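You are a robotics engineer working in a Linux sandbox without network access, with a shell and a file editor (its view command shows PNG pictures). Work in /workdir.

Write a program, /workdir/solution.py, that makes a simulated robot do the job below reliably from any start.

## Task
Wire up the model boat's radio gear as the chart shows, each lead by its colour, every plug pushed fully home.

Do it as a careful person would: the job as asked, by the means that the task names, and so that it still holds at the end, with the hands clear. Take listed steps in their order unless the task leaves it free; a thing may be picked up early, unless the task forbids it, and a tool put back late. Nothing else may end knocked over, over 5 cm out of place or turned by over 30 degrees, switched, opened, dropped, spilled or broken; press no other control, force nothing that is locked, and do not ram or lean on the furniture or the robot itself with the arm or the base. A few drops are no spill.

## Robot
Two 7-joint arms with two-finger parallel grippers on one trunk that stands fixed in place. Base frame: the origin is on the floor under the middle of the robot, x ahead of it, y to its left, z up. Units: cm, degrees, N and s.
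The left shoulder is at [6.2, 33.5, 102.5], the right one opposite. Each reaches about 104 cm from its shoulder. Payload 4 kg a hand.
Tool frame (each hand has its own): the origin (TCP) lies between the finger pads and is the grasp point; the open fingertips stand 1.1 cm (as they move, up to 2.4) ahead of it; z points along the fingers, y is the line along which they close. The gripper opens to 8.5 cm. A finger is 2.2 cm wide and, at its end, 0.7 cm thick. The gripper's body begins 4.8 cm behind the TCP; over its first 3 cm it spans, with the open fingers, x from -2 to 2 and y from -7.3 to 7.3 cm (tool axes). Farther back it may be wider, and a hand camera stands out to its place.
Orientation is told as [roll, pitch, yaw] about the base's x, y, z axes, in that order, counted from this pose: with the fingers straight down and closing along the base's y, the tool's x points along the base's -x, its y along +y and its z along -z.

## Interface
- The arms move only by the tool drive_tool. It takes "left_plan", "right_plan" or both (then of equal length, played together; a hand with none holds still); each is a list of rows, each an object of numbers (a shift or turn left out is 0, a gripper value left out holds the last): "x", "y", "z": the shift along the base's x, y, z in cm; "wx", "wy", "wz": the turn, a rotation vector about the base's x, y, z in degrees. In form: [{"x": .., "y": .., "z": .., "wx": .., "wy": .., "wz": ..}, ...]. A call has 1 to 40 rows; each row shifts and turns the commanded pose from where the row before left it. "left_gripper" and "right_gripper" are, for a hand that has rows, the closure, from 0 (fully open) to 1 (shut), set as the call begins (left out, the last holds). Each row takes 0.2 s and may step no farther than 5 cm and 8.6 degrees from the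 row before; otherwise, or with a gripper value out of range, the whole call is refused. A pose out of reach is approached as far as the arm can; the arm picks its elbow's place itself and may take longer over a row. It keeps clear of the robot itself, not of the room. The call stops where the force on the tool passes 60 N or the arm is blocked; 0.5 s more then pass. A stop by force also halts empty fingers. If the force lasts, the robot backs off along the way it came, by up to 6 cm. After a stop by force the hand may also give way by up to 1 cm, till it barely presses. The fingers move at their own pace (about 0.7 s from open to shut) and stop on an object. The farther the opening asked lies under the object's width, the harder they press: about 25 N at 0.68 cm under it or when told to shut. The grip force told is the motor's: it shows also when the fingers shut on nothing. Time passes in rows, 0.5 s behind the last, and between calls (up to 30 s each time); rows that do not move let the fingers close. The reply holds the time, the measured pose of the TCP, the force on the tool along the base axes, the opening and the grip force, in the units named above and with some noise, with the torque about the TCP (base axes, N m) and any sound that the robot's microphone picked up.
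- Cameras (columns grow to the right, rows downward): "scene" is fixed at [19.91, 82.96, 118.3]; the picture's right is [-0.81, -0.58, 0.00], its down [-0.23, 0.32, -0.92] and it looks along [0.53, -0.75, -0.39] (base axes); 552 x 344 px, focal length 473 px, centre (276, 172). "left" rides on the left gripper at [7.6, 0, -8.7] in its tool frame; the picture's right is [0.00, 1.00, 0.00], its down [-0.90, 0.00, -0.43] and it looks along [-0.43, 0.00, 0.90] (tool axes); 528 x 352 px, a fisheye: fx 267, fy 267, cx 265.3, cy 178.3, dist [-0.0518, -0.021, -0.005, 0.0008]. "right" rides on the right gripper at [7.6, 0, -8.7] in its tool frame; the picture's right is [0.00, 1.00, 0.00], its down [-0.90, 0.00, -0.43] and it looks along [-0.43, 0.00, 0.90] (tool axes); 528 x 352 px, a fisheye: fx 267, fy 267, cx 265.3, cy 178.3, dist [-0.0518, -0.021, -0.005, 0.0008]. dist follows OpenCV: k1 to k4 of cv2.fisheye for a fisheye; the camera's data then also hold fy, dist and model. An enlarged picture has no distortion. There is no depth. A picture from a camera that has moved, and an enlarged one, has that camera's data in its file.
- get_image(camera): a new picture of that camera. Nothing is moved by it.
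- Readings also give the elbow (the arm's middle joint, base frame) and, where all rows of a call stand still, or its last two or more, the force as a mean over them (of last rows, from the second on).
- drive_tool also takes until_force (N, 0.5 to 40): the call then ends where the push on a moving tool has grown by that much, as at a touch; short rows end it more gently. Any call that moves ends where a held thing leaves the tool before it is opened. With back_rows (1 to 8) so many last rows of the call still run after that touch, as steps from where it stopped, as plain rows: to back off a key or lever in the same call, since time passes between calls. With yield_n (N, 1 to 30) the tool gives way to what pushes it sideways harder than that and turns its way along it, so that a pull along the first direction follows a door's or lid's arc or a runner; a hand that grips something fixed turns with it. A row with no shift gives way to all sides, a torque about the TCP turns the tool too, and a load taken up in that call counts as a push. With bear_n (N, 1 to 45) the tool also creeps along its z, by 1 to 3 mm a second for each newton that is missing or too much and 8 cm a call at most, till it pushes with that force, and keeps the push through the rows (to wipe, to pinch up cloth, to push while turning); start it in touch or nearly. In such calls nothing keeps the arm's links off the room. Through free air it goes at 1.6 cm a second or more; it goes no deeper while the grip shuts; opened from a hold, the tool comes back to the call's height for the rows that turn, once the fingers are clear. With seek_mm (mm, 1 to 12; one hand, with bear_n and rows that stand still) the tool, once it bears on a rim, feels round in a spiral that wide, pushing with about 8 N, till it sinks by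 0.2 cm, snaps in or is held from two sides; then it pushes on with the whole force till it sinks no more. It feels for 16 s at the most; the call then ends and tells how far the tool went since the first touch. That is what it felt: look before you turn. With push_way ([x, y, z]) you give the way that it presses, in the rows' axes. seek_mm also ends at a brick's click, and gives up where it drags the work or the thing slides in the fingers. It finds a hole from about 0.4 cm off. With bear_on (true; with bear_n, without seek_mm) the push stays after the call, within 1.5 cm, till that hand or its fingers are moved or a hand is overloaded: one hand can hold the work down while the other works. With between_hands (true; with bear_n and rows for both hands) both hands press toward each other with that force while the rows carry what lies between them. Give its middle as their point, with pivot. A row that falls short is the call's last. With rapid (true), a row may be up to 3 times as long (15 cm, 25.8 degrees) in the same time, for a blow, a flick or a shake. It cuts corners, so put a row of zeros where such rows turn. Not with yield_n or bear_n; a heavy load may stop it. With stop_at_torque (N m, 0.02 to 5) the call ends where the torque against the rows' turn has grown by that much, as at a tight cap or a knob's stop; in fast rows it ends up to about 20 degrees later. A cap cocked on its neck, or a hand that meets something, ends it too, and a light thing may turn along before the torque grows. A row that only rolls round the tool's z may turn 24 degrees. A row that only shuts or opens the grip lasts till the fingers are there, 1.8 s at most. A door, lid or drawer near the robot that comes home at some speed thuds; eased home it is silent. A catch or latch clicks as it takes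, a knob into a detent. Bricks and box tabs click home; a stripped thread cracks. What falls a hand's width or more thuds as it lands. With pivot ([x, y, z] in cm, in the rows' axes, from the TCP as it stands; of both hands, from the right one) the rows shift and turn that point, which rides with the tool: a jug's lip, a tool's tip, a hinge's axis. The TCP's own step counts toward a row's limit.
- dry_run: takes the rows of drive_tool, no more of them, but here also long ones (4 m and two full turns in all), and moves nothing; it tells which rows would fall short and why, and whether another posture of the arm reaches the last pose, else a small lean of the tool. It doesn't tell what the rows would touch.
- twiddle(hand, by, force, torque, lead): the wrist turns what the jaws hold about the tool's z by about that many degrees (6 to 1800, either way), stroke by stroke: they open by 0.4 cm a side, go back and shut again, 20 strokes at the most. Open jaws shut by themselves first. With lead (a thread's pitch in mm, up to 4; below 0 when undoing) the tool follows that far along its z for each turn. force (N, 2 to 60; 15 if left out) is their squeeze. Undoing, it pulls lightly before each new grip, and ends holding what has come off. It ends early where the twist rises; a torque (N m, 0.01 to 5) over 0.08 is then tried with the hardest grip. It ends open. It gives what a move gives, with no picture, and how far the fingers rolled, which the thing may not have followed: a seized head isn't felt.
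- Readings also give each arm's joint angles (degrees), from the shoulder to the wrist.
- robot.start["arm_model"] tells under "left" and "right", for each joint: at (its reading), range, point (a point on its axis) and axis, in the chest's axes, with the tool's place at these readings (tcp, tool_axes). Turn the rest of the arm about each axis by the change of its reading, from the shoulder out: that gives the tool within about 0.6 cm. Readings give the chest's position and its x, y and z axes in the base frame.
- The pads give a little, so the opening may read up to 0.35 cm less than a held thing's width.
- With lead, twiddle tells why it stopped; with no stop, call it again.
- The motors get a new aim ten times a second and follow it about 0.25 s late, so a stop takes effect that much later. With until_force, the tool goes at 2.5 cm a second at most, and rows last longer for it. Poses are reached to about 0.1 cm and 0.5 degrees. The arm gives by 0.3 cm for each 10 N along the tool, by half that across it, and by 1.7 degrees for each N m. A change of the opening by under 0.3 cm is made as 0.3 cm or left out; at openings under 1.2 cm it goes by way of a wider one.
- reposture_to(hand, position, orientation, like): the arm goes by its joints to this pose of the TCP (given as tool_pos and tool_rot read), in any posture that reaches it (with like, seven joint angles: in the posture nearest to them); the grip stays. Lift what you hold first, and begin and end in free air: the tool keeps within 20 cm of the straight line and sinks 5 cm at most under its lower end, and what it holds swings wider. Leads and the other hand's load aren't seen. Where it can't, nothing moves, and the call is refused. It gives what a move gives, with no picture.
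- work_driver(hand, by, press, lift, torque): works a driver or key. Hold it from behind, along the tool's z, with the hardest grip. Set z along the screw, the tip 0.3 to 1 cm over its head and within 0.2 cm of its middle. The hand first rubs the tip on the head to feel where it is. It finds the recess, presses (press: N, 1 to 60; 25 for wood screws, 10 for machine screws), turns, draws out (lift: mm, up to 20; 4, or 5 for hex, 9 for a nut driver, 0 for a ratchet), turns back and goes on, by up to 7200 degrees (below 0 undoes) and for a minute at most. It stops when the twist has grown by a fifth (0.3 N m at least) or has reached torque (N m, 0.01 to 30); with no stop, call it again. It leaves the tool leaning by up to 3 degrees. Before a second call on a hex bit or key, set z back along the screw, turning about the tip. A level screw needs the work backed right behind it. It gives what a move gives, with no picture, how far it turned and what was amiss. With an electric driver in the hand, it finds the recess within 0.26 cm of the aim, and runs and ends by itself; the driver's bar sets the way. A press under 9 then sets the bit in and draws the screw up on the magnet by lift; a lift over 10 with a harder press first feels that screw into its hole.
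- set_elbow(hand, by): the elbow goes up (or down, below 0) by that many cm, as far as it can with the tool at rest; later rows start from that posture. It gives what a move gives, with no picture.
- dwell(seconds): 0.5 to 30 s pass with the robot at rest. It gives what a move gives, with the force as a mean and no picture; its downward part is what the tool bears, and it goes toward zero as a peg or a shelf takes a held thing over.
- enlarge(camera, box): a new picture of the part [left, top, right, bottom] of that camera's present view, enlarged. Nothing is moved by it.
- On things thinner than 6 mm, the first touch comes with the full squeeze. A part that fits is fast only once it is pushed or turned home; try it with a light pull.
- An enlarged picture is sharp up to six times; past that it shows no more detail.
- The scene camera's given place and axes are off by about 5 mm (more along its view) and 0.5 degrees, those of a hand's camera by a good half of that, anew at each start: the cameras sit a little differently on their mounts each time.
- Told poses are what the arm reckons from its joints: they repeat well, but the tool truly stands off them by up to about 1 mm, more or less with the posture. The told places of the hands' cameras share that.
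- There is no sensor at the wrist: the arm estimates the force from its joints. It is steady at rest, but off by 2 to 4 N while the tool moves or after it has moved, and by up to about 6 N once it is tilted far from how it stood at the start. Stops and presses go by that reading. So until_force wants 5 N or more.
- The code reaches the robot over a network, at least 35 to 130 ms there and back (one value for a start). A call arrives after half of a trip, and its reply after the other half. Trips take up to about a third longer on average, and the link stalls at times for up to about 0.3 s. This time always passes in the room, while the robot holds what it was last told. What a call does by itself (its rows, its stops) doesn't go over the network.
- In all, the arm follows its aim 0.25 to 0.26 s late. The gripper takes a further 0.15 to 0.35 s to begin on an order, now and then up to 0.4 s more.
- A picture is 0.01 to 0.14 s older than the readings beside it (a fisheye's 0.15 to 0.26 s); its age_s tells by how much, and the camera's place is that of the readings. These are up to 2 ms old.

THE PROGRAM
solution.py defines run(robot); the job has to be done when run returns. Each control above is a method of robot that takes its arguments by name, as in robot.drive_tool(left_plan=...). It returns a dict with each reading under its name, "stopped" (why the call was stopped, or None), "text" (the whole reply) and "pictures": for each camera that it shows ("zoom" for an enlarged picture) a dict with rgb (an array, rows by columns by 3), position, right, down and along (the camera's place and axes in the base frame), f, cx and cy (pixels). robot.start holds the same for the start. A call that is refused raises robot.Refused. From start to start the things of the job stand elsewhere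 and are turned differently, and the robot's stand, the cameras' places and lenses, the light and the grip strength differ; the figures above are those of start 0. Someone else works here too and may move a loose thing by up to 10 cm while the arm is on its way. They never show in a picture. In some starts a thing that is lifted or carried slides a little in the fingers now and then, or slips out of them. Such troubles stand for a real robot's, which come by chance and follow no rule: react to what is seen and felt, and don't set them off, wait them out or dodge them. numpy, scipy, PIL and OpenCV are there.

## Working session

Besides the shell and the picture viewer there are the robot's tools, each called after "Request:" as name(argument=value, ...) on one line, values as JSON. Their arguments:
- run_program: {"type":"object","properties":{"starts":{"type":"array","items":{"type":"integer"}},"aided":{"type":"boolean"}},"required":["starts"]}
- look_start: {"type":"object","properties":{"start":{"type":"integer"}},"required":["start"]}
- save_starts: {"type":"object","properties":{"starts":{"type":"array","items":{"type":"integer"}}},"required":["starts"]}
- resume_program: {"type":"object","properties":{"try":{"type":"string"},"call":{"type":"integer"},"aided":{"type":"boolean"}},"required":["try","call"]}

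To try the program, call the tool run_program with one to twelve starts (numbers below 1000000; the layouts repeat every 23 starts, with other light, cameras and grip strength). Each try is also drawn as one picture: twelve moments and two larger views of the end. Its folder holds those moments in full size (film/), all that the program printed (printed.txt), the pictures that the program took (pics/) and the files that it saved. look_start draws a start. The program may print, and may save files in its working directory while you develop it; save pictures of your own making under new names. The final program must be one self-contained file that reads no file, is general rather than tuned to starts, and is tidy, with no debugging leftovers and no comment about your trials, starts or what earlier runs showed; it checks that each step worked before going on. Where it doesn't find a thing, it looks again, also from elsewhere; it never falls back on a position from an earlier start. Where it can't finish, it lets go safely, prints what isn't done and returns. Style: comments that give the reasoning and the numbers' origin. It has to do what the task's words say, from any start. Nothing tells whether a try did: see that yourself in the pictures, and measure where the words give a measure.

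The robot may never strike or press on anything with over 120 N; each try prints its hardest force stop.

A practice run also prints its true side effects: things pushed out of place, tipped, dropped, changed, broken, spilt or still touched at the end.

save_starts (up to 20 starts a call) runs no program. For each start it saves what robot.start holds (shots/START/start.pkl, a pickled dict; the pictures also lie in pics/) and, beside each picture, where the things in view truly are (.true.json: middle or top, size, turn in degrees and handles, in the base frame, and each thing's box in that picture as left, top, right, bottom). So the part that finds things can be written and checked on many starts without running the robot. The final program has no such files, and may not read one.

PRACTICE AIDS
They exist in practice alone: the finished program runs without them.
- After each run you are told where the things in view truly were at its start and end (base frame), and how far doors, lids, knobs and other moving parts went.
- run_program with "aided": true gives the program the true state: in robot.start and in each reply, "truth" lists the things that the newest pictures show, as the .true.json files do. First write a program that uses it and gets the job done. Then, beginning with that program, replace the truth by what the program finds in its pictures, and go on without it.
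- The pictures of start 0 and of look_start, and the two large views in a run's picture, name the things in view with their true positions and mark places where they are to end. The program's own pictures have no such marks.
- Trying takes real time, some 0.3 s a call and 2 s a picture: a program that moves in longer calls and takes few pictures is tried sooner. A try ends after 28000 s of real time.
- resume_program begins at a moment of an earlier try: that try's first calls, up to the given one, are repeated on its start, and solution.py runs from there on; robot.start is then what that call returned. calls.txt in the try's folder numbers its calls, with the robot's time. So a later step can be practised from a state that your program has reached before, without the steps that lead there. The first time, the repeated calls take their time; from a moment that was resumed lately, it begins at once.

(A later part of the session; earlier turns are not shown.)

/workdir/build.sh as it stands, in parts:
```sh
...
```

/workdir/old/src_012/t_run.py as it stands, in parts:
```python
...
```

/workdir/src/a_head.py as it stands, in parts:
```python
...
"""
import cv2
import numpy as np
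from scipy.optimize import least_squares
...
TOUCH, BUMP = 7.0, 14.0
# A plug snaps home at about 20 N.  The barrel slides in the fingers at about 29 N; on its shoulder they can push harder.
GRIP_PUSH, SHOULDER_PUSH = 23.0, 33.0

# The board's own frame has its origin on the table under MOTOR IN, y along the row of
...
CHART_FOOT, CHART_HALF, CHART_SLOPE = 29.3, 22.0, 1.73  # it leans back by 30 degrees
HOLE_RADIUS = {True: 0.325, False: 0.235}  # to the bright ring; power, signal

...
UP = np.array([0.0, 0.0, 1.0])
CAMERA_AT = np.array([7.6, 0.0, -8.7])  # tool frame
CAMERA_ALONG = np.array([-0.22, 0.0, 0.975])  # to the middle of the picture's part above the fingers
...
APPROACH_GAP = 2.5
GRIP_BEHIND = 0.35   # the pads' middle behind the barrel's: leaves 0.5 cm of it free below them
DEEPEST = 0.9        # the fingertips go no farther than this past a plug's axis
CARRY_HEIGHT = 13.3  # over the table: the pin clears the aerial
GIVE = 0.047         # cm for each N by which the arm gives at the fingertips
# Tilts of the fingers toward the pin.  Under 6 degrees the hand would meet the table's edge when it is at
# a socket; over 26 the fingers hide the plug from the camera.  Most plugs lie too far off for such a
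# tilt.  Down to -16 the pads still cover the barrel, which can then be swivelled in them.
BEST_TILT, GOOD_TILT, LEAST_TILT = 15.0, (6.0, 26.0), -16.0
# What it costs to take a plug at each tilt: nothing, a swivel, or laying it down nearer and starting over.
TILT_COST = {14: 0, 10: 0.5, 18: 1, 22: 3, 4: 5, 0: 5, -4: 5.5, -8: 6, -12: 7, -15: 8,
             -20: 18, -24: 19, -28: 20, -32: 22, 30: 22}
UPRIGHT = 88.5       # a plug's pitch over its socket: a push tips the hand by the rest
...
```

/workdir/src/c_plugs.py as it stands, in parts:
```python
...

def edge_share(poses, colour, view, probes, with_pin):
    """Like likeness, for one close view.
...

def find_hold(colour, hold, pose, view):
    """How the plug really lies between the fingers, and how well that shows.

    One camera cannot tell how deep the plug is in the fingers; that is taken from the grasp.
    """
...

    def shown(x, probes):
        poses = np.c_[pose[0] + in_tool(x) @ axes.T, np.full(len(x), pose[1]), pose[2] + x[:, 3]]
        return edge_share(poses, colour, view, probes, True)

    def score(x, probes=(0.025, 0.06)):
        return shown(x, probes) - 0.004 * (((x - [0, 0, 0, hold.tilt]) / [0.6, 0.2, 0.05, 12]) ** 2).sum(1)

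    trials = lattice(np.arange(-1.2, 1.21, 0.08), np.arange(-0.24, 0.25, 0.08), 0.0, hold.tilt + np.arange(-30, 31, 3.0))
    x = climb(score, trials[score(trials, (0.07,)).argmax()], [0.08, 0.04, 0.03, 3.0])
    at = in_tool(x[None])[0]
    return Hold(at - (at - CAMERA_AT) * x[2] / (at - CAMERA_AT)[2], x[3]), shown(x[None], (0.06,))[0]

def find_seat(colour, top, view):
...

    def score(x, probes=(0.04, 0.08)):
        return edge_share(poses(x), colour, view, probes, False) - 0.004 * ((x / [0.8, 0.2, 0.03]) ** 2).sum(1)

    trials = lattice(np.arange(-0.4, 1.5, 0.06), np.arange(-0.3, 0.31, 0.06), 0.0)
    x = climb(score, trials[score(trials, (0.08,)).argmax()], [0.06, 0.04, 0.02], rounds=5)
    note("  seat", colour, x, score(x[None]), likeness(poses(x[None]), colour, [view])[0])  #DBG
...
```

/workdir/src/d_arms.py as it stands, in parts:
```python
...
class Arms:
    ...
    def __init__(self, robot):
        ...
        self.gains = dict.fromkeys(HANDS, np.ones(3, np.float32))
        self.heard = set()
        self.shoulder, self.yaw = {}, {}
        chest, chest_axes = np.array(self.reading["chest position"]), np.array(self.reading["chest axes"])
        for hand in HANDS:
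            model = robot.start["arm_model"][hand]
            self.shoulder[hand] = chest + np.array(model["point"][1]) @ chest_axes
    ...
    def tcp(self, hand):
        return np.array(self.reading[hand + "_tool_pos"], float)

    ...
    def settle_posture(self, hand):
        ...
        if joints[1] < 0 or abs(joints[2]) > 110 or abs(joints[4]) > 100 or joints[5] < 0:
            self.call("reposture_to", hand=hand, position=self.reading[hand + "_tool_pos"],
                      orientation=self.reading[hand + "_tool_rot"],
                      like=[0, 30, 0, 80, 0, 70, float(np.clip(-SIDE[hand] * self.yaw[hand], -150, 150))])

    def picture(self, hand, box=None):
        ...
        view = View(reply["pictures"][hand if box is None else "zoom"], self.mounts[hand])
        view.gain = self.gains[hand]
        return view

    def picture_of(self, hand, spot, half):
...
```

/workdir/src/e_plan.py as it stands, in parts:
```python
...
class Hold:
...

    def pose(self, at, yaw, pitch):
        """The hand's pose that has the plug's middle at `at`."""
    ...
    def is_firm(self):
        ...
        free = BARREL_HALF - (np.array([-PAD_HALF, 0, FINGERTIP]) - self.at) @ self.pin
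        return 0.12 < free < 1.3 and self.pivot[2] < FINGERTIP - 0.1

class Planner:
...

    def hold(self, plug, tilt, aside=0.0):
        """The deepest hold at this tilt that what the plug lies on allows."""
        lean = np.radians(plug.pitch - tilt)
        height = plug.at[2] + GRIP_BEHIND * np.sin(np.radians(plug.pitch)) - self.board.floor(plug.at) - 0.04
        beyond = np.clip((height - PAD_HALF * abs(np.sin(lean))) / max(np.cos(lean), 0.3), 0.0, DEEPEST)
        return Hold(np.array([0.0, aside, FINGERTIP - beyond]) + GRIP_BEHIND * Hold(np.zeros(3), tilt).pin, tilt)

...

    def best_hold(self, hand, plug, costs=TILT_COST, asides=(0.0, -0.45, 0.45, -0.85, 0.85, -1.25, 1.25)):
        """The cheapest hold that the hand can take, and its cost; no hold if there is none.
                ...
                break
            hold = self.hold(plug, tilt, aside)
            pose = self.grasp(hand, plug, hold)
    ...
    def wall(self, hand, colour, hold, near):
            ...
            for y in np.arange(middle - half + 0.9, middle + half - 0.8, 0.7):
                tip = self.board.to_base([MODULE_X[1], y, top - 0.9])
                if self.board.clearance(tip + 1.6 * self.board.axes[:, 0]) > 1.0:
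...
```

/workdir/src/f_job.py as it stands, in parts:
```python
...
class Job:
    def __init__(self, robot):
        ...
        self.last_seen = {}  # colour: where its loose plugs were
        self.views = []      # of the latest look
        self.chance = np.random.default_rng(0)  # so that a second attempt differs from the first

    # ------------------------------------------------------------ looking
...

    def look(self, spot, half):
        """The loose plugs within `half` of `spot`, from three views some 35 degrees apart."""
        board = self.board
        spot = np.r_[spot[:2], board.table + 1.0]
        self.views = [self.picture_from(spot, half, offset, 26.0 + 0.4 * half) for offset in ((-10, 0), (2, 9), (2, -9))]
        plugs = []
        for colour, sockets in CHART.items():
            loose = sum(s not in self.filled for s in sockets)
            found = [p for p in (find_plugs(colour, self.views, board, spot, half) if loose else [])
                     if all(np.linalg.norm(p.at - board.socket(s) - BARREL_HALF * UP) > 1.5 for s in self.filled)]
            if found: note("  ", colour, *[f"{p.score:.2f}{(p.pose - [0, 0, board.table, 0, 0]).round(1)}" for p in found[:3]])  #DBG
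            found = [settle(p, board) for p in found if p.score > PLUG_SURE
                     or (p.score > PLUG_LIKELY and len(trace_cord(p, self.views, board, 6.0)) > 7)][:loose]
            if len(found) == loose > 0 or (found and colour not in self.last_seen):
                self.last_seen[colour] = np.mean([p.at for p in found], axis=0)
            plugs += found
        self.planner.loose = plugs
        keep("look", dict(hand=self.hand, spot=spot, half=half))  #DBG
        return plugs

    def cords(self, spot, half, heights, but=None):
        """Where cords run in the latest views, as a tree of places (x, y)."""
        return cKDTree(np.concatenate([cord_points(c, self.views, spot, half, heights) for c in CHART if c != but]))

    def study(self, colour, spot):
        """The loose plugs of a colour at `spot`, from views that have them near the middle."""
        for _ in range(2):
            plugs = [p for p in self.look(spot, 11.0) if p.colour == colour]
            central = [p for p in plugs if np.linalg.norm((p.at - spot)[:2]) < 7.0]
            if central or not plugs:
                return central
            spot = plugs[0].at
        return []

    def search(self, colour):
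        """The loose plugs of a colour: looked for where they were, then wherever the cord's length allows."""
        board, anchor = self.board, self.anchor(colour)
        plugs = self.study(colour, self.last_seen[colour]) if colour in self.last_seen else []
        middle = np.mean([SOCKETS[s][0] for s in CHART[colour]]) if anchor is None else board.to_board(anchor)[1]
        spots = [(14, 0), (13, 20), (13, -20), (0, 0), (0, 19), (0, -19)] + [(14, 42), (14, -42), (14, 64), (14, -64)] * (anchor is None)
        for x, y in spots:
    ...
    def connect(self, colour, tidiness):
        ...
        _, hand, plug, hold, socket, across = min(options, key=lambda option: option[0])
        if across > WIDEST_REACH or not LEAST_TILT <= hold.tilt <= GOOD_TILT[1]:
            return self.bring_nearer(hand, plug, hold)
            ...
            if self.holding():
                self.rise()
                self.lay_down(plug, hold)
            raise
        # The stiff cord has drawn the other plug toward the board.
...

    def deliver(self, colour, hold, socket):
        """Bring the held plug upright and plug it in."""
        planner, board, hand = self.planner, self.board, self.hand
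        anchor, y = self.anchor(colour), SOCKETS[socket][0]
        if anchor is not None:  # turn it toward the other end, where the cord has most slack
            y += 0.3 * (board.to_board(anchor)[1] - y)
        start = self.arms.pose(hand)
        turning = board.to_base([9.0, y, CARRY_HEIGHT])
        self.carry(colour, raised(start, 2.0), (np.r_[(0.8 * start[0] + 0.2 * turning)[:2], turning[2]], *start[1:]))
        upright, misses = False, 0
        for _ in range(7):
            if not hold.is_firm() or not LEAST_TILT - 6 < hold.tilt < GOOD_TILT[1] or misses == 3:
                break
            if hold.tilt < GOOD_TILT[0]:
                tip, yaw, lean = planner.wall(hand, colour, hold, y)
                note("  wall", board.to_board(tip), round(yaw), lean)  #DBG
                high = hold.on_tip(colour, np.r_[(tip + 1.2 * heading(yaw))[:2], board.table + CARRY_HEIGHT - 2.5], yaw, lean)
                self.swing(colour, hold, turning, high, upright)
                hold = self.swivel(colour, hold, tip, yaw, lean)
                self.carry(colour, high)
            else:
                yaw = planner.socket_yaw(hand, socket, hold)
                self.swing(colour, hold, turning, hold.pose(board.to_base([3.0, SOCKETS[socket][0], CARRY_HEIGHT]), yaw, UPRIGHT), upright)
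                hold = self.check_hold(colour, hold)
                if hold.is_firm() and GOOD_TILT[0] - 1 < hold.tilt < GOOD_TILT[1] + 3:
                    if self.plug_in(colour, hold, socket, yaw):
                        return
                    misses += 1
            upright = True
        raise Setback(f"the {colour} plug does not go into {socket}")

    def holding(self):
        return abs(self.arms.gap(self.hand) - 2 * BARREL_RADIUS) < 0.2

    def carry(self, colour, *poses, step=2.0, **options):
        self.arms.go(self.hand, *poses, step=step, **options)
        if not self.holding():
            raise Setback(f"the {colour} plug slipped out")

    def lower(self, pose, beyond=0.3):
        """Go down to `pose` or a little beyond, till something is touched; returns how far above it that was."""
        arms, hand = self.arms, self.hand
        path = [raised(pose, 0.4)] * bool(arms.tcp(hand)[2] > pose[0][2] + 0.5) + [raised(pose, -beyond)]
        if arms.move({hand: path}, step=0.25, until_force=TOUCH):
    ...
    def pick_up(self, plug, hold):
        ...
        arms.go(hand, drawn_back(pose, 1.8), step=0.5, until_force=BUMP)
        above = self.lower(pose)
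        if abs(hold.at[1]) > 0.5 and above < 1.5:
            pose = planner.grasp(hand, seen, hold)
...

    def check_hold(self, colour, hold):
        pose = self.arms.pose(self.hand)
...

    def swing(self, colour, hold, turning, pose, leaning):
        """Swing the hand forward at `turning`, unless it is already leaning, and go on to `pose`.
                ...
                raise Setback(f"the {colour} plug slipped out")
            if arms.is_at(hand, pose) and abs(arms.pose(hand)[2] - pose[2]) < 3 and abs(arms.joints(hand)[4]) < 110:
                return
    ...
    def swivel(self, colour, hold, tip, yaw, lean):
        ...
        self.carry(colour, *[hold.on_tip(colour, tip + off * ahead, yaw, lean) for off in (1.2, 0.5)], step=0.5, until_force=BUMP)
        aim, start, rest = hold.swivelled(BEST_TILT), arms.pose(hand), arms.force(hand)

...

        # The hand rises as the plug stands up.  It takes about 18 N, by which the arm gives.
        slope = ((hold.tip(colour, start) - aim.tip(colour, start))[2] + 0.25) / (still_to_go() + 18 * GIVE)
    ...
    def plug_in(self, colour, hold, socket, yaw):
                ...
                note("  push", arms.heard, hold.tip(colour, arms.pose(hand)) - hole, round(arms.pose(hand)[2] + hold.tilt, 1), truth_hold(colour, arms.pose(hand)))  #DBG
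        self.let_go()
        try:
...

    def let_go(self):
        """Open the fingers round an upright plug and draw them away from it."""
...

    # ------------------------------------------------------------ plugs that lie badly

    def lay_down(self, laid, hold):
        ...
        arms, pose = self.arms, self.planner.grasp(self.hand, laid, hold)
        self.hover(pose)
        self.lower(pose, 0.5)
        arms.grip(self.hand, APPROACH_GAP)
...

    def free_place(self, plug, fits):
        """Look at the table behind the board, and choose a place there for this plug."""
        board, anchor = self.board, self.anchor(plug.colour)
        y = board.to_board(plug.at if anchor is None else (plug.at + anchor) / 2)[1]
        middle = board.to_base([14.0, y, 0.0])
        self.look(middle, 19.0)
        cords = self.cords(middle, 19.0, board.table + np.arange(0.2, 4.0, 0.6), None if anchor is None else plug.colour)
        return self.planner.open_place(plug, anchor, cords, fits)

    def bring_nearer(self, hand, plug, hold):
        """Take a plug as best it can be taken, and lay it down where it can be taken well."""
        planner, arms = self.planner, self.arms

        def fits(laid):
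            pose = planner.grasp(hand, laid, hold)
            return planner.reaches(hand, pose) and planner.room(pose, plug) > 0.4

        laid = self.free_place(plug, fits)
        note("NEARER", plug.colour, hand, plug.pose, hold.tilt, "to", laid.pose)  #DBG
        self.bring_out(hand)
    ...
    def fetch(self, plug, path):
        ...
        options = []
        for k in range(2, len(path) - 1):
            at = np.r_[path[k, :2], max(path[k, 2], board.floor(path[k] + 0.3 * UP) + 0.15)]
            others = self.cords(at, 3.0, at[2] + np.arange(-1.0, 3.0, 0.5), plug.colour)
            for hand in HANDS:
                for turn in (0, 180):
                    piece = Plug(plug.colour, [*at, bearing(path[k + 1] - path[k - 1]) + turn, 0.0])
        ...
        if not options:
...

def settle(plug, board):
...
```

View /workdir/v/a.png

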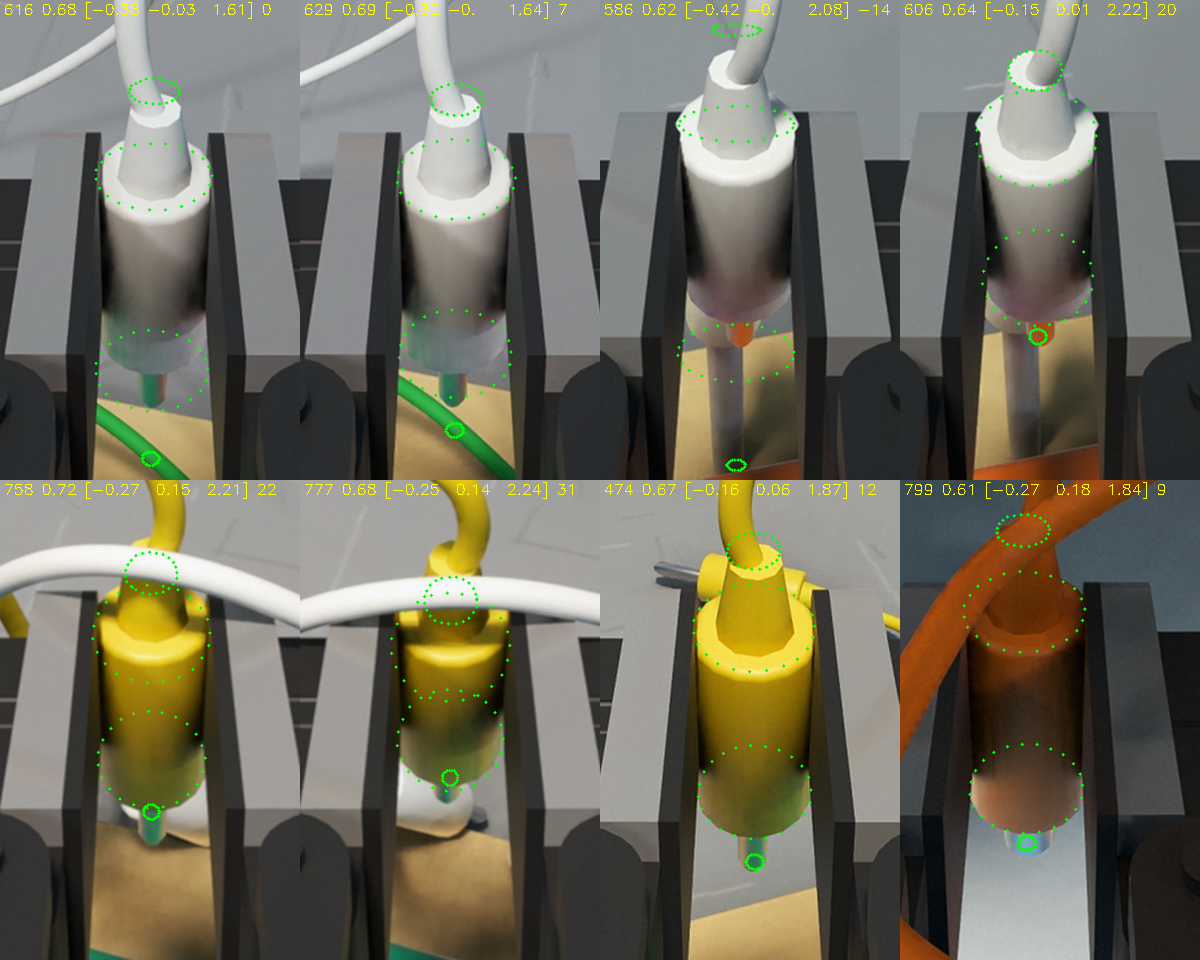

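```bash
cd /workdir; cp -r src old/src_014; python3 - <<'E'
s=open('src/c_plugs.py').read()
a=s.index('def edge_share'); b=s.index('def find_hold')
s=s[:a]+'''def edge_map(view, blur):
    """The direction of edges as (cos, sin) of twice its angle, about 1 long on any clear edge, faint or strong."""
    if blur not in view.maps:
        log = np.log(cv2.GaussianBlur(view.rgb.astype(np.float32), (0, 0), 1.2) + 15.0)
        dx, dy = (cv2.Sobel(log, cv2.CV_32F, *order, scale=0.125) for order in ((1, 0), (0, 1)))
        power = (dx ** 2 + dy ** 2).sum(2)
        doubled = np.dstack([(dx ** 2 - dy ** 2).sum(2), 2 * (dx * dy).sum(2)])
        view.maps[blur] = cv2.GaussianBlur(doubled / (0.5 * power + 0.5 * cv2.dilate(power, disc(3)) + EPS ** 2)[..., None], (0, 0), blur)
    return view.maps[blur]


EPS = 0.015
WL = 0.2


def edge_share(poses, colour, view, blur, with_pin):
    """Like likeness, for one close view.

    The glossy barrel and the pin mirror what is round them, so here any edge that runs the right way
    counts, also those inside the outline (at angles below 0).
    """
    flanks = [(-2.2, 0.26), (-1.85, 0.31)]
    rims = [(BARREL_HALF, 0.63, (25, 40, 55, 70, 110, 125, 140, 155)), (-1.33, 0.61, (20, 35, 50, 130, 145, 160))]
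    inner = [(-1.24, 0.63, (-30, -50, -70, -90, -110, -130, -150)), (-1.33, 0.38, (-50, -90, -130)), (-RELIEF_END, 0.24, (-50, -90, -130))]
    if with_pin:
        shoulder, tip = PIN_RIMS[colour in POWER_LEADS]
        flanks.append(shoulder)
        rims += [(*shoulder, (30, 50, 130, 150)), (*tip, (60, 80, 100, 120))]
    points, normals = outline(poses, view.at, flanks, rims + inner)
    x, y = np.moveaxis(unit(view.project(points + 0.01 * normals) - view.project(points)), -1, 0)
    along = (view.sample(edge_map(view, blur), points) * np.dstack([x * x - y * y, 2 * x * y])).sum(-1)
    return (1 - WL) * 1.5 * along.mean(1) + WL * likeness(poses, colour, [view], (0.06,))[0]


'''+s[b:]
s=s.replace('''    def shown(x, probes):
        poses = np.c_[pose[0] + in_tool(x) @ axes.T, np.full(len(x), pose[1]), pose[2] + x[:, 3]]
        return edge_share(poses, colour, view, probes, True)

    def score(x, probes=(0.025, 0.06)):
        return shown(x, probes) -''','''    def shown(x, blur):
        poses = np.c_[pose[0] + in_tool(x) @ axes.T, np.full(len(x), pose[1]), pose[2] + x[:, 3]]
        return edge_share(poses, colour, view, blur, True)

    def score(x, blur=1.5):
        return shown(x, blur) -''')
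s=s.replace('score(trials, (0.07,)).argmax()','score(trials, 2.5).argmax()').replace('shown(x[None], (0.06,))[0]','shown(x[None], 1.5)[0]')
open('src/c_plugs.py','w').write(s)
s=open('v/holdset.py').read()
s=s.replace("(at-OFF[s,h]+axes@m[:3])","(at+axes@m[:3])").replace("d['position']=np.array(d['position'])-OFF[s,k['hand']]","k['pose']=(k['pose'][0]+OFF[s,k['hand']],*k['pose'][1:])")
s=s.replace("        S.append","        if t is not None: t[:3]-=np.array(OFF[s,k['hand']])@tool_axes(*k['pose'][1:])\n        S.append")
open('v/holdset.py','w').write(s)
E
python3 v/holdset.py | tail -1; python3 v/holdtest.py
```

```text
171
014_start0 156 orange [-0.02  0.1   0.13  5.82  0.72]
014_start0 229 red [-0.14  0.14 -0.02 -5.81  0.47]
014_start0 415 yellow [ 0.29  0.13 -0.1   2.25  0.5 ]
014_start0 752 yellow [0.34 0.04 0.01 0.9  0.59]
014_start0 767 yellow [ 0.28  0.16 -0.08  1.13  0.51]
014_start0 777 yellow [ 0.39  0.18 -0.16  2.23  0.4 ]
014_start0 856 blue [-0.3   0.11 -0.   -0.68  0.58]
014_start8 175 orange [ 0.12 -0.05 -0.09  9.27  0.64]
014_start8 506 yellow [-0.34  0.16  0.33  8.1   0.63]
014_start8 530 yellow [-0.14  0.13  0.14 10.5   0.64]
upright 0 power 0 32 [0.12 0.06 0.01 0.59 0.6 ] [0.11 0.12 0.06 0.95 0.06] 0.37
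upright 0 power 1 49 [-0.06  0.05 -0.01 -0.72  0.61] [0.11 0.1  0.05 0.68 0.06] 0.43
upright 1 power 0 22 [0.12 0.03 0.03 0.43 0.63] [0.08 0.11 0.04 0.48 0.04] 0.4
upright 1 power 1 35 [ 0.03  0.03 -0.02 -0.14  0.62] [0.1  0.08 0.02 0.77 0.05] 0.49
0:614 0.54 -0.04 -8>-8 | 0:626 0.61 0.02 15>9 | 0:630 0.59 -0.20 10>9 | 0:639 0.59 -0.24 11>9 | 0:648 0.62 -0.22 10>9 | 0:676 0.54 -0.10 -8>-9 | 0:688 0.59 -0.03 15>11 | 0:692 0.56 -0.22 10>11 | 3:591 0.50 0.16 -4>-3 | 3:603 0.60 0.30 15>14 | 3:607 0.50 0.16 14>13 | 3:616 0.50 0.06 14>13 | 3:625 0.49 0.08 15>6 | 3:629 0.54 0.12 17>13 | 3:639 0.50 0.25 7>13 | 3:849 0.54 0.40 10>7 | 8:675 0.46 0.10 -15>-11 | 8:687 0.59 -0.31 15>29 | 8:710 0.65 0.07 10>6 | 8:722 0.65 0.17 15>9 | 8:726 0.62 0.09 8>9 | 8:752 0.65 0.05 14>15 | 8:758 0.51 0.06 16>14 | 14:526 0.44 -0.08 -12>-13 | 14:538 0.62 0.02 15>-1 | 14:548 0.58 -0.03 15>12 | 14:552 0.58 -0.08 12>11 | 14:580 0.64 -0.01 19>19 | 14:586 0.53 0.00 19>19 | 14:592 0.57 0.18 15>19 | 14:596 0.59 -0.16 20>19 | 14:602 0.64 0.24 15>19 | 14:606 0.54 -0.11 20>19
26.571080446243286
```

```bash
cd /workdir; cat >> v/holdtest.py <<'E'
for key,v in sorted(Y.items()): print(key,len(v),np.median(v,0),np.std(v,0))
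E
sed -i 's/^S=pickle.load/Y={};S=pickle.load/; s/^    if t is None: W/    Y.setdefault((s["run"],k["hand"],bool(k["pose"][2]>60)),[]).append([h.at[1],np.nan if t is None else t[1]])\n    if t is None: W/' v/holdtest.py; sed -i 's/np.median(v,0),np.std(v,0)/np.nanmedian(v,0),np.nanstd(v,0)/' v/holdtest.py; python3 v/holdtest.py | tail -16
```

```text
('014_start0', 'left', False) 23 [ 0.06 -0.04] [0.02 0.07]
('014_start0', 'left', True) 17 [ 0.06 -0.04] [0.02 0.04]
('014_start0', 'right', False) 10 [ 0.04 -0.12] [0.03 0.08]
('014_start0', 'right', True) 6 [ 0.04 -0.15] [0.02 0.03]
('014_start14', 'left', False) 13 [0.07 0.06] [0.02 0.08]
('014_start14', 'left', True) 8 [0.06 0.09] [0.01 0.02]
('014_start14', 'right', False) 7 [ 0.06 -0.02] [0.02 0.06]
('014_start14', 'right', True) 6 [0.06 0.05] [0.01 0.03]
('014_start3', 'left', False) 10 [0.07 0.02] [0.02 0.06]
('014_start3', 'left', True) 8 [ 0.06 -0.01] [0.02 0.03]
('014_start3', 'right', False) 10 [0.05 0.04] [0.02 0.04]
('014_start3', 'right', True) 8 [0.05 0.08] [0.02 0.06]
('014_start8', 'left', False) 15 [0.07 0.05] [0.02 0.09]
('014_start8', 'left', True) 12 [0.07 0.1 ] [0.02 0.04]
('014_start8', 'right', False) 12 [0.07 0.09] [0.02 0.08]
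('014_start8', 'right', True) 6 [0.07 0.1 ] [0.02 0.03]
```

```bash
cd /workdir; python3 - <<'E'
def sub(f, *pairs):
    s=open(f).read()
    for a,b in pairs:
        assert s.count(a)==1,(f,a,s.count(a))
        s=s.replace(a,b)
    open(f,'w').write(s)
sub('src/c_plugs.py',
 ('''EPS = 0.015
WL = 0.2


''',''),
 ('''        view.maps[blur] = cv2.GaussianBlur(doubled / (0.5 * power + 0.5 * cv2.dilate(power, disc(3)) + EPS ** 2)[..., None], (0, 0), blur)''',
  '''        scale = (power + cv2.dilate(power, disc(3))) / 2 + 0.015 ** 2  # the last is the pictures' grain
        view.maps[blur] = cv2.GaussianBlur(doubled / scale[..., None], (0, 0), blur)'''),
 ('(1 - WL) * 1.5 * along.mean(1) + WL * likeness','1.2 * along.mean(1) + 0.2 * likeness'),
 ('''    def score(x, probes=(0.04, 0.08)):
        return edge_share(poses(x), colour, view, probes, False)''','''    def score(x, blur=1.5):
        return edge_share(poses(x), colour, view, blur, False)'''),
 ('score(trials, (0.08,)).argmax()','score(trials, 2.5).argmax()'),
 ("One camera cannot tell how deep the plug is in the fingers; that is taken from the grasp.","One camera cannot tell how far along its line of sight the plug is; that is taken from `hold`."),
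)
sub('src/a_head.py',
 ('CAMERA_AT = np.array([7.6, 0.0, -8.7])  # tool frame','CAMERA_AT = np.array([7.63, 0.0, -8.67])  # tool frame, from the pictures\' data'),
 ('''GRIP_BEHIND = 0.35   # the pads' middle behind the barrel's: leaves 0.5 cm of it free below them
DEEPEST = 0.9        # the fingertips go no farther than this past a plug's axis
''','''DEEPEST = 0.8        # the fingertips go no farther than this past a plug's axis
'''),
 ('''# A plug snaps home at about 20 N.  The barrel slides in the fingers at about 29 N; on its shoulder they can push harder.
GRIP_PUSH, SHOULDER_PUSH = 23.0, 33.0
''','''PUSH = 21.0  # a plug snaps home at less; the barrel slides in a weak grip at about 29 N
HOLD_SEEN = 0.38  # least score of a plug in the fingers; clear ones have 0.45 to 0.65
'''),
 ('HOLE_RADIUS = {','RING_HEIGHT = 0.1  # of a socket over its module\nHOLE_RADIUS = {'),
)
sub('src/d_arms.py',
 ('''        self.heard = set()
''','''        self.heard = set()
        # The cameras' told places stand off the tools' by a fixed 1 to 2 mm; all is reckoned in the cameras' terms.
        self.offsets = {h: np.zeros(3) for h in HANDS}
        self.offsets = {h: robot.start["pictures"][h]["position"] - self.tcp(h) - self.axes(h) @ CAMERA_AT for h in HANDS}
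'''),
 ('return np.array(self.reading[hand + "_tool_pos"], float)','return self.reading[hand + "_tool_pos"] + self.offsets[hand]'),
 ('''            self.call("reposture_to", hand=hand, position=self.reading[hand + "_tool_pos"],
                      orientation=self.reading[hand + "_tool_rot"],
                      like=[0, 30, 0, 80, 0, 70, float(np.clip(-SIDE[hand] * self.yaw[hand], -150, 150))])
''','''            with suppress(Setback):  # a refusal moves nothing, and the posture may still do
                self.call("reposture_to", hand=hand, position=self.reading[hand + "_tool_pos"],
                          orientation=self.reading[hand + "_tool_rot"],
                          like=[0, 30, 0, 80, 0, 70, float(np.clip(-SIDE[hand] * self.yaw[hand], -150, 150))])
'''),
 ('''        view.gain = self.gains[hand]
''','''        view.gain = self.gains[hand]
        self.offsets[hand] += 0.3 * (view.told_at - self.tcp(hand) - self.axes(hand) @ CAMERA_AT)  # averages out the rounding
'''),
)
sub('src/a_head.py',('import cv2\n','from contextlib import suppress\n\nimport cv2\n'))
sub('src/e_plan.py',
 ('''    def pose(self, at, yaw, pitch):''','''    def lowered(self, by, pose):
        """The hold that looks the same to the camera, but has the plug lower by this much in this pose."""
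        sight = self.at + BARREL_HALF * self.pin - CAMERA_AT
        return Hold(self.at - by * sight / (tool_axes(*pose[1:]) @ sight)[2], self.tilt)

    def pose(self, at, yaw, pitch):'''),
 ('return 0.12 < free < 1.3 and self.pivot[2] < FINGERTIP - 0.1','return 0.05 < free < 1.4 and self.pivot[2] < FINGERTIP + 0.05'),
 ('''    def hold(self, plug, tilt, aside=0.0):
        """The deepest hold at this tilt that what the plug lies on allows."""''','''    def hold(self, plug, tilt, aside=0.0, deepest=DEEPEST):
        """The deepest hold at this tilt that what the plug lies on allows."""'''),
 ('plug.at[2] + GRIP_BEHIND * np.sin','plug.at[2] + 0.4 * np.sin'),
 ('0.3), 0.0, DEEPEST)','0.3), 0.0, deepest)'),
 ('''        return Hold(np.array([0.0, aside, FINGERTIP - beyond]) + GRIP_BEHIND * Hold(np.zeros(3), tilt).pin, tilt)''',
  '''        behind = 0.3 + 0.26 * beyond  # at the best tilt that leaves 0.55 cm of the barrel free below the pads
        return Hold(np.array([0.0, aside, FINGERTIP - beyond]) + behind * Hold(np.zeros(3), tilt).pin, tilt)'''),
 ('asides=(0.0, -0.45, 0.45, -0.85, 0.85, -1.25, 1.25)):','asides=(0.0, -0.45, 0.45, -0.85, 0.85, -1.25, 1.25), deepest=DEEPEST):'),
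 ('hold = self.hold(plug, tilt, aside)','hold = self.hold(plug, tilt, aside, deepest)'),
 ('top - 0.9])','top - 1.0])'),
)
s=open('src/f_job.py').read()
a=s.index('    def look(self'); b=s.index('    def cords(self')
s=s[:a]+'''    def look(self, spot, half):
        """The loose plugs within `half` of `spot`, from three views some 35 degrees apart."""
        board = self.board
        spot = np.r_[spot[:2], board.table + 1.0]
        self.views = [self.picture_from(spot, half, offset, 26.0 + 0.4 * half) for offset in ((-10, 0), (2, 9), (2, -9))]
        # An arm's small errors of angle make all that it sees up to 0.4 cm too high or too low.  Plugs that lie flat tell by how much.
        errors = self.height_errors[self.hand]
        error = np.median(errors or [0.0])
        for view in self.views:
            view.at = view.at - error * UP
        plugs = []
        for colour, sockets in CHART.items():
            loose = sum(s not in self.filled for s in sockets)
            found = [p for p in (find_plugs(colour, self.views, board, spot, half) if loose else [])
                     if all(np.linalg.norm(p.at - board.socket(s) - BARREL_HALF * UP) > 1.5 for s in self.filled)]
            if found: note("  ", colour, *[f"{p.score:.2f}{(p.pose - [0, 0, board.table, 0, 0]).round(1)}" for p in found[:3]])  #DBG
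            found = [p for p in found if p.score > PLUG_SURE
                     or (p.score > PLUG_LIKELY and len(trace_cord(p, self.views, board, 6.0)) > 7)][:loose]
            if len(found) == loose > 0 or (found and colour not in self.last_seen):
                self.last_seen[colour] = np.mean([p.at for p in found], axis=0)
            plugs += found
        heights = [p.at[2] + error - board.table - BARREL_RADIUS for p in plugs if p.score > PLUG_SURE and abs(p.pitch) < 4]
        errors += [h for h in heights if abs(h) < 0.6]
        self.planner.loose = [settle(p, board, np.median(errors or [0.0]) - error) for p in plugs]
        keep("look", dict(hand=self.hand, spot=spot, half=half, error=error))  #DBG
        return self.planner.loose

    def survey(self):
        """Look along the table behind the board.

        Returns the colours, those first that lie nearest to a socket of theirs: they are plugged
        without being dragged across others, and make room for the rest.
        """
        for y in (28.0, 2.0, -22.0):
            self.look(self.board.to_base([15.0, y, 0.0]), 19.0)

        def way(colour):
            seen = self.last_seen.get(colour)
            return np.inf if seen is None else min(abs(self.board.to_board(seen)[1] - SOCKETS[s][0]) for s in CHART[colour])

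        return sorted(CHART, key=way)

'''+s[b:]
s=s.replace('''        self.views = []      # of the latest look
''','''        self.views = []      # of the latest look
        self.height_errors = {hand: [] for hand in HANDS}
''')
a=s.index('    def deliver(self'); b=s.index('    def holding(self')
s=s[:a]+'''    def deliver(self, colour, hold, socket):
        """Bring the held plug upright and plug it in."""
        planner, board, hand = self.planner, self.board, self.hand
        anchor, y = self.anchor(colour), SOCKETS[socket][0]
        if anchor is not None:  # turn it toward the other end, where the cord has most slack
            y += 0.3 * (board.to_board(anchor)[1] - y)
        start = self.arms.pose(hand)
        turning = board.to_base([9.0, y, CARRY_HEIGHT])
        self.carry(colour, raised(start, 2.0), (np.r_[(0.8 * start[0] + 0.2 * turning)[:2], turning[2]], *start[1:]))
        # A cord that lies across the socket stays behind if the plug comes down to one side of it.
        upright, sides = False, [0.0, 3.0, -2.5, 3.5]
        for _ in range(8):
            if not sides or not hold.is_firm() or not LEAST_TILT - 8 < hold.tilt < MOST_TILT:
                break
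            if hold.tilt < GOOD_TILT[0]:
                tip, yaw, lean = planner.wall(hand, colour, hold, y)
                note("  wall", board.to_board(tip), round(yaw), lean)  #DBG
                high = hold.on_tip(colour, np.r_[(tip + 1.2 * heading(yaw))[:2], board.table + CARRY_HEIGHT - 2.5], yaw, lean)
                self.swing(colour, hold, turning, high, upright)
                hold = self.swivel(colour, hold, tip, yaw, lean)
                self.carry(colour, high)
            else:
                yaw = planner.socket_yaw(hand, socket, hold)
                over = board.to_base([max(sides[0], 2.0), SOCKETS[socket][0], CARRY_HEIGHT + abs(sides[0])])
                self.swing(colour, hold, turning, hold.pose(over, yaw, UPRIGHT), upright)
                hold = self.check_hold(colour, hold)
                if hold.is_firm() and GOOD_TILT[0] <= hold.tilt < MOST_TILT:
                    hold, hole = self.feel_module(colour, hold, socket, yaw, sides.pop(0))
                    if (hole is not None or len(sides) < 2) and self.plug_in(colour, hold, board.socket(socket) if hole is None else hole, yaw):
                        self.filled.add(socket)
                        self.let_go(hold)
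                        return self.rise()
                    self.carry(colour, raised(self.arms.pose(hand), 4.0))
            upright = True
        raise Setback(f"the {colour} plug does not go into {socket}")

'''+s[b:]
a=s.index('    def check_hold(self'); b=s.index('    def swing(self')
s=s[:a]+'''    def check_hold(self, colour, hold, view=None):
        view = view or self.arms.picture(self.hand, HAND_BOX)
        pose = self.arms.pose(self.hand)
        seen, score = find_hold(colour, hold, pose, view)
        note("  hold", round(score, 2), hold.at, round(hold.tilt, 1), "=>", seen.at, round(seen.tilt, 1), truth_hold(colour, pose))  #DBG
        keep("hold", dict(colour=colour, hand=self.hand, at=hold.at, tilt=hold.tilt, pose=pose))  #DBG
        return seen if score > HOLD_SEEN else hold

'''+s[b:]
s=s.replace("abs(arms.joints(hand)[4]) < 110","abs(arms.joints(hand)[4]) < 145")
a=s.index('        # The hand rises as the plug'); b=s.index('    # ------------------------------------------------------------ plugs that lie badly')
s=s[:a]+'''        # It takes about 15 N, under which the hand rises by itself as much as the plug stands up.
        pushed = 0.0
        while still_to_go() > 0.06 and pushed < 5 and np.linalg.norm(arms.force(hand) - rest) < 34 and self.holding():
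            push = np.clip(0.8 * still_to_go() + 0.08, 0.15, 0.7)
            arms.step(hand, [-push / 3 * ahead] * 3)
            pushed += push
        note("  swivel", round(pushed, 2), round(still_to_go(), 2), arms.force(hand) - rest)  #DBG
        arms.step(hand, [0.6 * ahead + 0.15 * UP] * 4 + [()])
        return self.check_hold(colour, aim)

    def feel_module(self, colour, hold, socket, yaw, side):
        """Set the pin down just behind the socket.  Returns the true hold, and the hole (None if it is covered).

        The touch tells how far along the camera's line of sight the pin is.  Pin and hole
        are then measured in one picture and on one level, so the camera's own errors drop out.
        """
        arms, hand, lean, ahead = self.arms, self.hand, UPRIGHT - hold.tilt, heading(yaw)
        top = self.board.socket(socket)
        spot = top + 0.85 * ahead - RING_HEIGHT * UP
        self.carry(colour, hold.on_tip(colour, spot + side * ahead + 4.5 * UP, yaw, lean))
        self.carry(colour, *[hold.on_tip(colour, spot + off * ahead + 0.8 * UP, yaw, lean) for off in (side, 0.0)], step=0.5, until_force=BUMP)
        self.lower(hold.on_tip(colour, spot, yaw, lean), 0.8, start=0.8)
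        view = arms.picture(hand, HAND_BOX)
        hold, hole = self.check_hold(colour, hold, view), find_hole(view, top, HOLE_RADIUS[colour in POWER_LEADS], 0.45)
        low = hold.tip(colour, arms.pose(hand))[2] - spot[2]
        hold = hold.lowered(np.clip(low, -0.6, 0.6), arms.pose(hand))
        note("  hole", None if hole is None else hole - top, "low", round(low, 2), hold.at, "F", arms.force(hand))  #DBG
        arms.step(hand, [0.25 * UP] * 2)
        return hold, hole

    def plug_in(self, colour, hold, hole, yaw):
        """Put the pin into the hole and push till it snaps.  If it does not, take it out again."""
        arms, hand, lean = self.arms, self.hand, UPRIGHT - hold.tilt
        aim = hold.on_tip(colour, hole, yaw, lean)
        self.carry(colour, raised(aim, 0.45), step=0.5)
        arms.heard.discard("snap")
        rest = arms.force(hand)
        self.lower(aim, PIN_LENGTH[colour in POWER_LEADS], start=0.25)
        off = hold.tip(colour, arms.pose(hand)) - hole
        note("  first", off, truth_hold(colour, arms.pose(hand)))  #DBG
        if off[2] > -0.22:  # on the rim
            arms.step(hand, [()] * 3, bear_n=9, seek_mm=3, push_way=[0, 0, -1])
            off = hold.tip(colour, arms.pose(hand)) - hole
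            note("  seek", off, round(arms.pose(hand)[2] + hold.tilt, 1), arms.heard, truth_hold(colour, arms.pose(hand)))  #DBG
        # A plug that is pushed sideways or stands 3 degrees askew jams: give way, and lean it to either side.
        for pitch in (UPRIGHT, UPRIGHT + 3, UPRIGHT - 2):
            if "snap" not in arms.heard and off[2] < -0.22:
                pose = arms.pose(hand)
                aside = 0.025 * (arms.force(hand) - rest) * [1, 1, 0] * (pitch != UPRIGHT)
                turn = np.clip(pitch - hold.tilt - pose[2], -6, 6) * arms.axes(hand)[:, 1]
                arms.step(hand, [np.r_[aside, turn] / 3] * 3 + [()] * 3, bear_n=PUSH, push_way=list(unit(straight_push(pose))),
                          pivot=list(hold.tip(colour, pose) - pose[0]))
                note("  push", arms.heard, hold.tip(colour, arms.pose(hand)) - hole, round(arms.pose(hand)[2] + hold.tilt, 1), truth_hold(colour, arms.pose(hand)))  #DBG
        unload = -GIVE * max(0.0, arms.force(hand)[2] - rest[2] - 3) * straight_push(arms.pose(hand))
        arms.step(hand, [unload / 2] * 2 + [0.4 * UP] * 5 * ("snap" not in arms.heard))
        return "snap" in arms.heard

    def let_go(self, hold):
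        """Open the fingers round an upright plug and draw them away from it."""
        arms, hand = self.arms, self.hand
        arms.grip(hand, APPROACH_GAP)
        arms.step(hand, [0.15 * UP - 0.6 * heading(arms.pose(hand)[1])] * 6)

'''+s[b:]
s=s.replace("aim, start, rest = hold.swivelled(BEST_TILT), arms.pose(hand), arms.force(hand)","aim, rest = hold.swivelled(BEST_TILT), arms.force(hand)")
s=s.replace("self.let_go(hold)","self.let_go()").replace("def let_go(self, hold)","def let_go(self)")
s=s.replace('''    def lower(self, pose, beyond=0.3):
        """Go down to `pose` or a little beyond, till something is touched; returns how far above it that was."""
        arms, hand = self.arms, self.hand
        path = [raised(pose, 0.4)] * bool(arms.tcp(hand)[2] > pose[0][2] + 0.5) + [raised(pose, -beyond)]''','''    def lower(self, pose, beyond, start=0.4):
        """Go straight down to `pose` or a little beyond, till something is touched; returns how far above it that was."""
        arms, hand = self.arms, self.hand
        path = [raised(pose, min(start, arms.tcp(hand)[2] - pose[0][2])), raised(pose, -beyond)]''')
s=s.replace('''        above = self.lower(pose)
        if abs(hold''','''        beyond = 0.3 * (hold.pivot[2] > FINGERTIP - DEEPEST + 0.01)  # feel for the table, if it is that near
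        above = self.lower(pose, beyond)
        if abs(hold''').replace("            above = self.lower(pose)\n","            above = self.lower(pose, beyond)\n")
s=s.replace('''                self.rise()
                self.lay_down(plug, hold)
''','''                self.put_back(plug, hold)
''')
s=s.replace('''    def free_place(self, plug, fits):
        """Look at the table behind the board, and choose a place there for this plug."""
        board, anchor = self.board, self.anchor(plug.colour)
        y = board.to_board(plug.at if anchor is None else (plug.at + anchor) / 2)[1]
        middle = board.to_base([14.0, y, 0.0])
        self.look(middle, 19.0)
        cords = self.cords(middle, 19.0, board.table + np.arange(0.2, 4.0, 0.6), None if anchor is None else plug.colour)
        return self.planner.open_place(plug, anchor, cords, fits)

    def bring_nearer(self, hand, plug, hold):
        """Take a plug as best it can be taken, and lay it down where it can be taken well."""
        planner, arms = self.planner, self.arms

        def fits(laid):
            pose = planner.grasp(hand, laid, hold)
            return planner.reaches(hand, pose) and planner.room(pose, plug) > 0.4

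        laid = self.free_place(plug, fits)
''','''    def free_place(self, plug, fits, look=True):
        """Choose a place for this plug on the table behind the board, from a new look or the latest."""
        board, anchor = self.board, self.anchor(plug.colour)
        y = board.to_board(plug.at if anchor is None else (plug.at + anchor) / 2)[1]
        middle = board.to_base([14.0, y, 0.0])
        if look:
            self.look(middle, 19.0)
        cords = self.cords(middle, 19.0, board.table + np.arange(0.2, 4.0, 0.6), None if anchor is None else plug.colour)
        return self.planner.open_place(plug, anchor, cords, fits)

    def can_lay(self, hand, plug, hold, laid):
        pose = self.planner.grasp(hand, laid, hold)
        return self.planner.reaches(hand, pose) and self.planner.room(pose, plug) > 0.4

    def put_back(self, plug, hold):
        """Lay down a plug that would not go in: in the open if there is a place, else where it was."""
        self.rise()
        laid = plug
        with suppress(Setback):
            laid = self.free_place(plug, lambda place: self.can_lay(self.hand, plug, hold, place), look=False)
        self.lay_down(laid, hold)

    def bring_nearer(self, hand, plug, hold):
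        """Take a plug as best it can be taken, and lay it down where it can be taken well."""
        arms = self.arms
        laid = self.free_place(plug, lambda place: self.can_lay(hand, plug, hold, place))
''')
s=s.replace('''        self.hover(pose)
        self.lower(pose, 0.5)''','''        self.hover(pose)
        self.lower(pose, 0.5, start=1.5)''')
s=s.replace('''        for k in range(2, len(path) - 1):
            at =''','''        for k in range(2, len(path) - 1):
            if abs(path[k + 1, 2] - path[k - 1, 2]) > 1.5 * TRACE_STEP:  # too steep to be taken from above
                continue
            at =''')
s=s.replace("(0.0, -0.7, 0.7))","(0.0, -0.7, 0.7), 1.6)").replace("cost += 0.4 * k + 40 * clutter(piece, others, True) + 5 * hold.at[2]","cost += 0.6 * k + 40 * clutter(piece, others, True) + 5 * max(hold.at[2], 2.0)").replace("4 * self.chance.random()","3 * self.chance.random()")
s=s.replace('''def settle(plug, board):
    """A plug that seems to lie on what is under it within the measuring error does so exactly."""
''','''def straight_push(pose):
    """The way to drive an upright plug so that it is pushed straight down.

    Under the load the hand swings up about the wrist and the arm, which carries the fingers forward.
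    """
    return -UP - (np.tan(np.radians(90 - pose[2])) + 0.1) * heading(pose[1])


def settle(plug, board, error):
    """A plug seen too high by `error`.  If it then seems to lie on what is under it, it does so exactly."""
    height = plug.at[2] - error
''').replace("rest if plug.at[2] < rest + 0.25 else plug.at[2]","rest if height < rest + 0.25 else height")
open('src/f_job.py','w').write(s)
sub('src/a_head.py',('''# Tilts of the fingers toward the pin.  Under 6 degrees the hand would meet the table's edge when it is at
# a socket; over 26 the fingers hide the plug from the camera.  Most plugs lie too far off for such a
# tilt.  Down to -16 the pads still cover the barrel, which can then be swivelled in them.
BEST_TILT, GOOD_TILT, LEAST_TILT = 15.0, (6.0, 26.0), -16.0''','''# Tilts of the fingers toward the pin.  Under 6 degrees the hand would meet the table's edge when it is at
# a socket; over 33 the barrel hides the hole from the camera.  Most plugs lie too far off for such a
# tilt.  Down to -16 the pads still cover the barrel, which can then be swivelled in them.
LEAST_TILT, GOOD_TILT, BEST_TILT, MOST_TILT = -16.0, 6.0, 15.0, 33.0'''),("-32: 22, 30: 22}","-32: 22, 28: 9}"))
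s=open('src/f_job.py').read()
s=s.replace("GOOD_TILT[0]","GOOD_TILT").replace("not LEAST_TILT <= hold.tilt <= GOOD_TILT[1]","hold.tilt < LEAST_TILT")
open('src/f_job.py','w').write(s)
sub('src/t_run.py',('''    for lap in range(2):
      for colour in ("orange", "red", "green", "yellow", "blue", "white"):''','''    order = job.survey()
    note("ORDER", order, job.height_errors)
    for lap in range(2):
      for colour in order:'''),("setbacks == 2:","setbacks == 3 or job.arms.reading['clock'] > 2000:"))
E
grep -n "GRIP_BEHIND\|SHOULDER_PUSH\|GRIP_PUSH\|GOOD_TILT\[" src/[a-f]*.py; ./build.sh src/t_run.py; cat > v/names.py <<'E'
import ast,builtins,sys
t=ast.parse(open('solution.py').read())
top={n.name for n in t.body if isinstance(n,(ast.FunctionDef,ast.ClassDef))}
for n in t.body:
    if isinstance(n,ast.Assign): top|={x.id for tg in n.targets for x in ast.walk(tg) if isinstance(x,ast.Name)}
    if isinstance(n,(ast.Import,ast.ImportFrom)): top|={(a.asname or a.name).split('.')[0] for a in n.names}
used=set()
def check(f):
    local={x.id for x in ast.walk(f) if isinstance(x,ast.Name) and isinstance(x.ctx,ast.Store)}|{a.arg for a in ast.walk(f) if isinstance(a,ast.arg)}|{x.name for x in ast.walk(f) if isinstance(x,(ast.FunctionDef,ast.ExceptHandler)) and x is not f}
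    loads={x.id for x in ast.walk(f) if isinstance(x,ast.Name) and isinstance(x.ctx,ast.Load)}
    for n in loads-local-top-set(dir(builtins)): print('undefined',n,'in',f.name)
    for n in local-loads-{'_','self'}: print('unused local',n,'in',f.name)
for n in t.body:
    for f in ([n] if isinstance(n,ast.FunctionDef) else [m for m in n.body if isinstance(m,ast.FunctionDef)] if isinstance(n,ast.ClassDef) else []): check(f)
loads={x.id for x in ast.walk(t) if isinstance(x,ast.Name) and isinstance(x.ctx,ast.Load)}; attrs={x.attr for x in ast.walk(t) if isinstance(x,ast.Attribute)}
print('unused top',top-loads-{'run'},'unused methods',{m.name for n in t.body if isinstance(n,ast.ClassDef) for m in n.body if isinstance(m,ast.FunctionDef)}-attrs-{'__init__'})
E
python3 v/names.py
```

```text
unused local z in socket_yaw
unused local yaw in truth_hold
unused top {'find_seat'} unused methods set()
```

```bash
cd /workdir; sed 's/> 2000/> 430/' src/t_run.py > v/t_short.py; ./build.sh v/t_short.py
```

```text
(no output)
```

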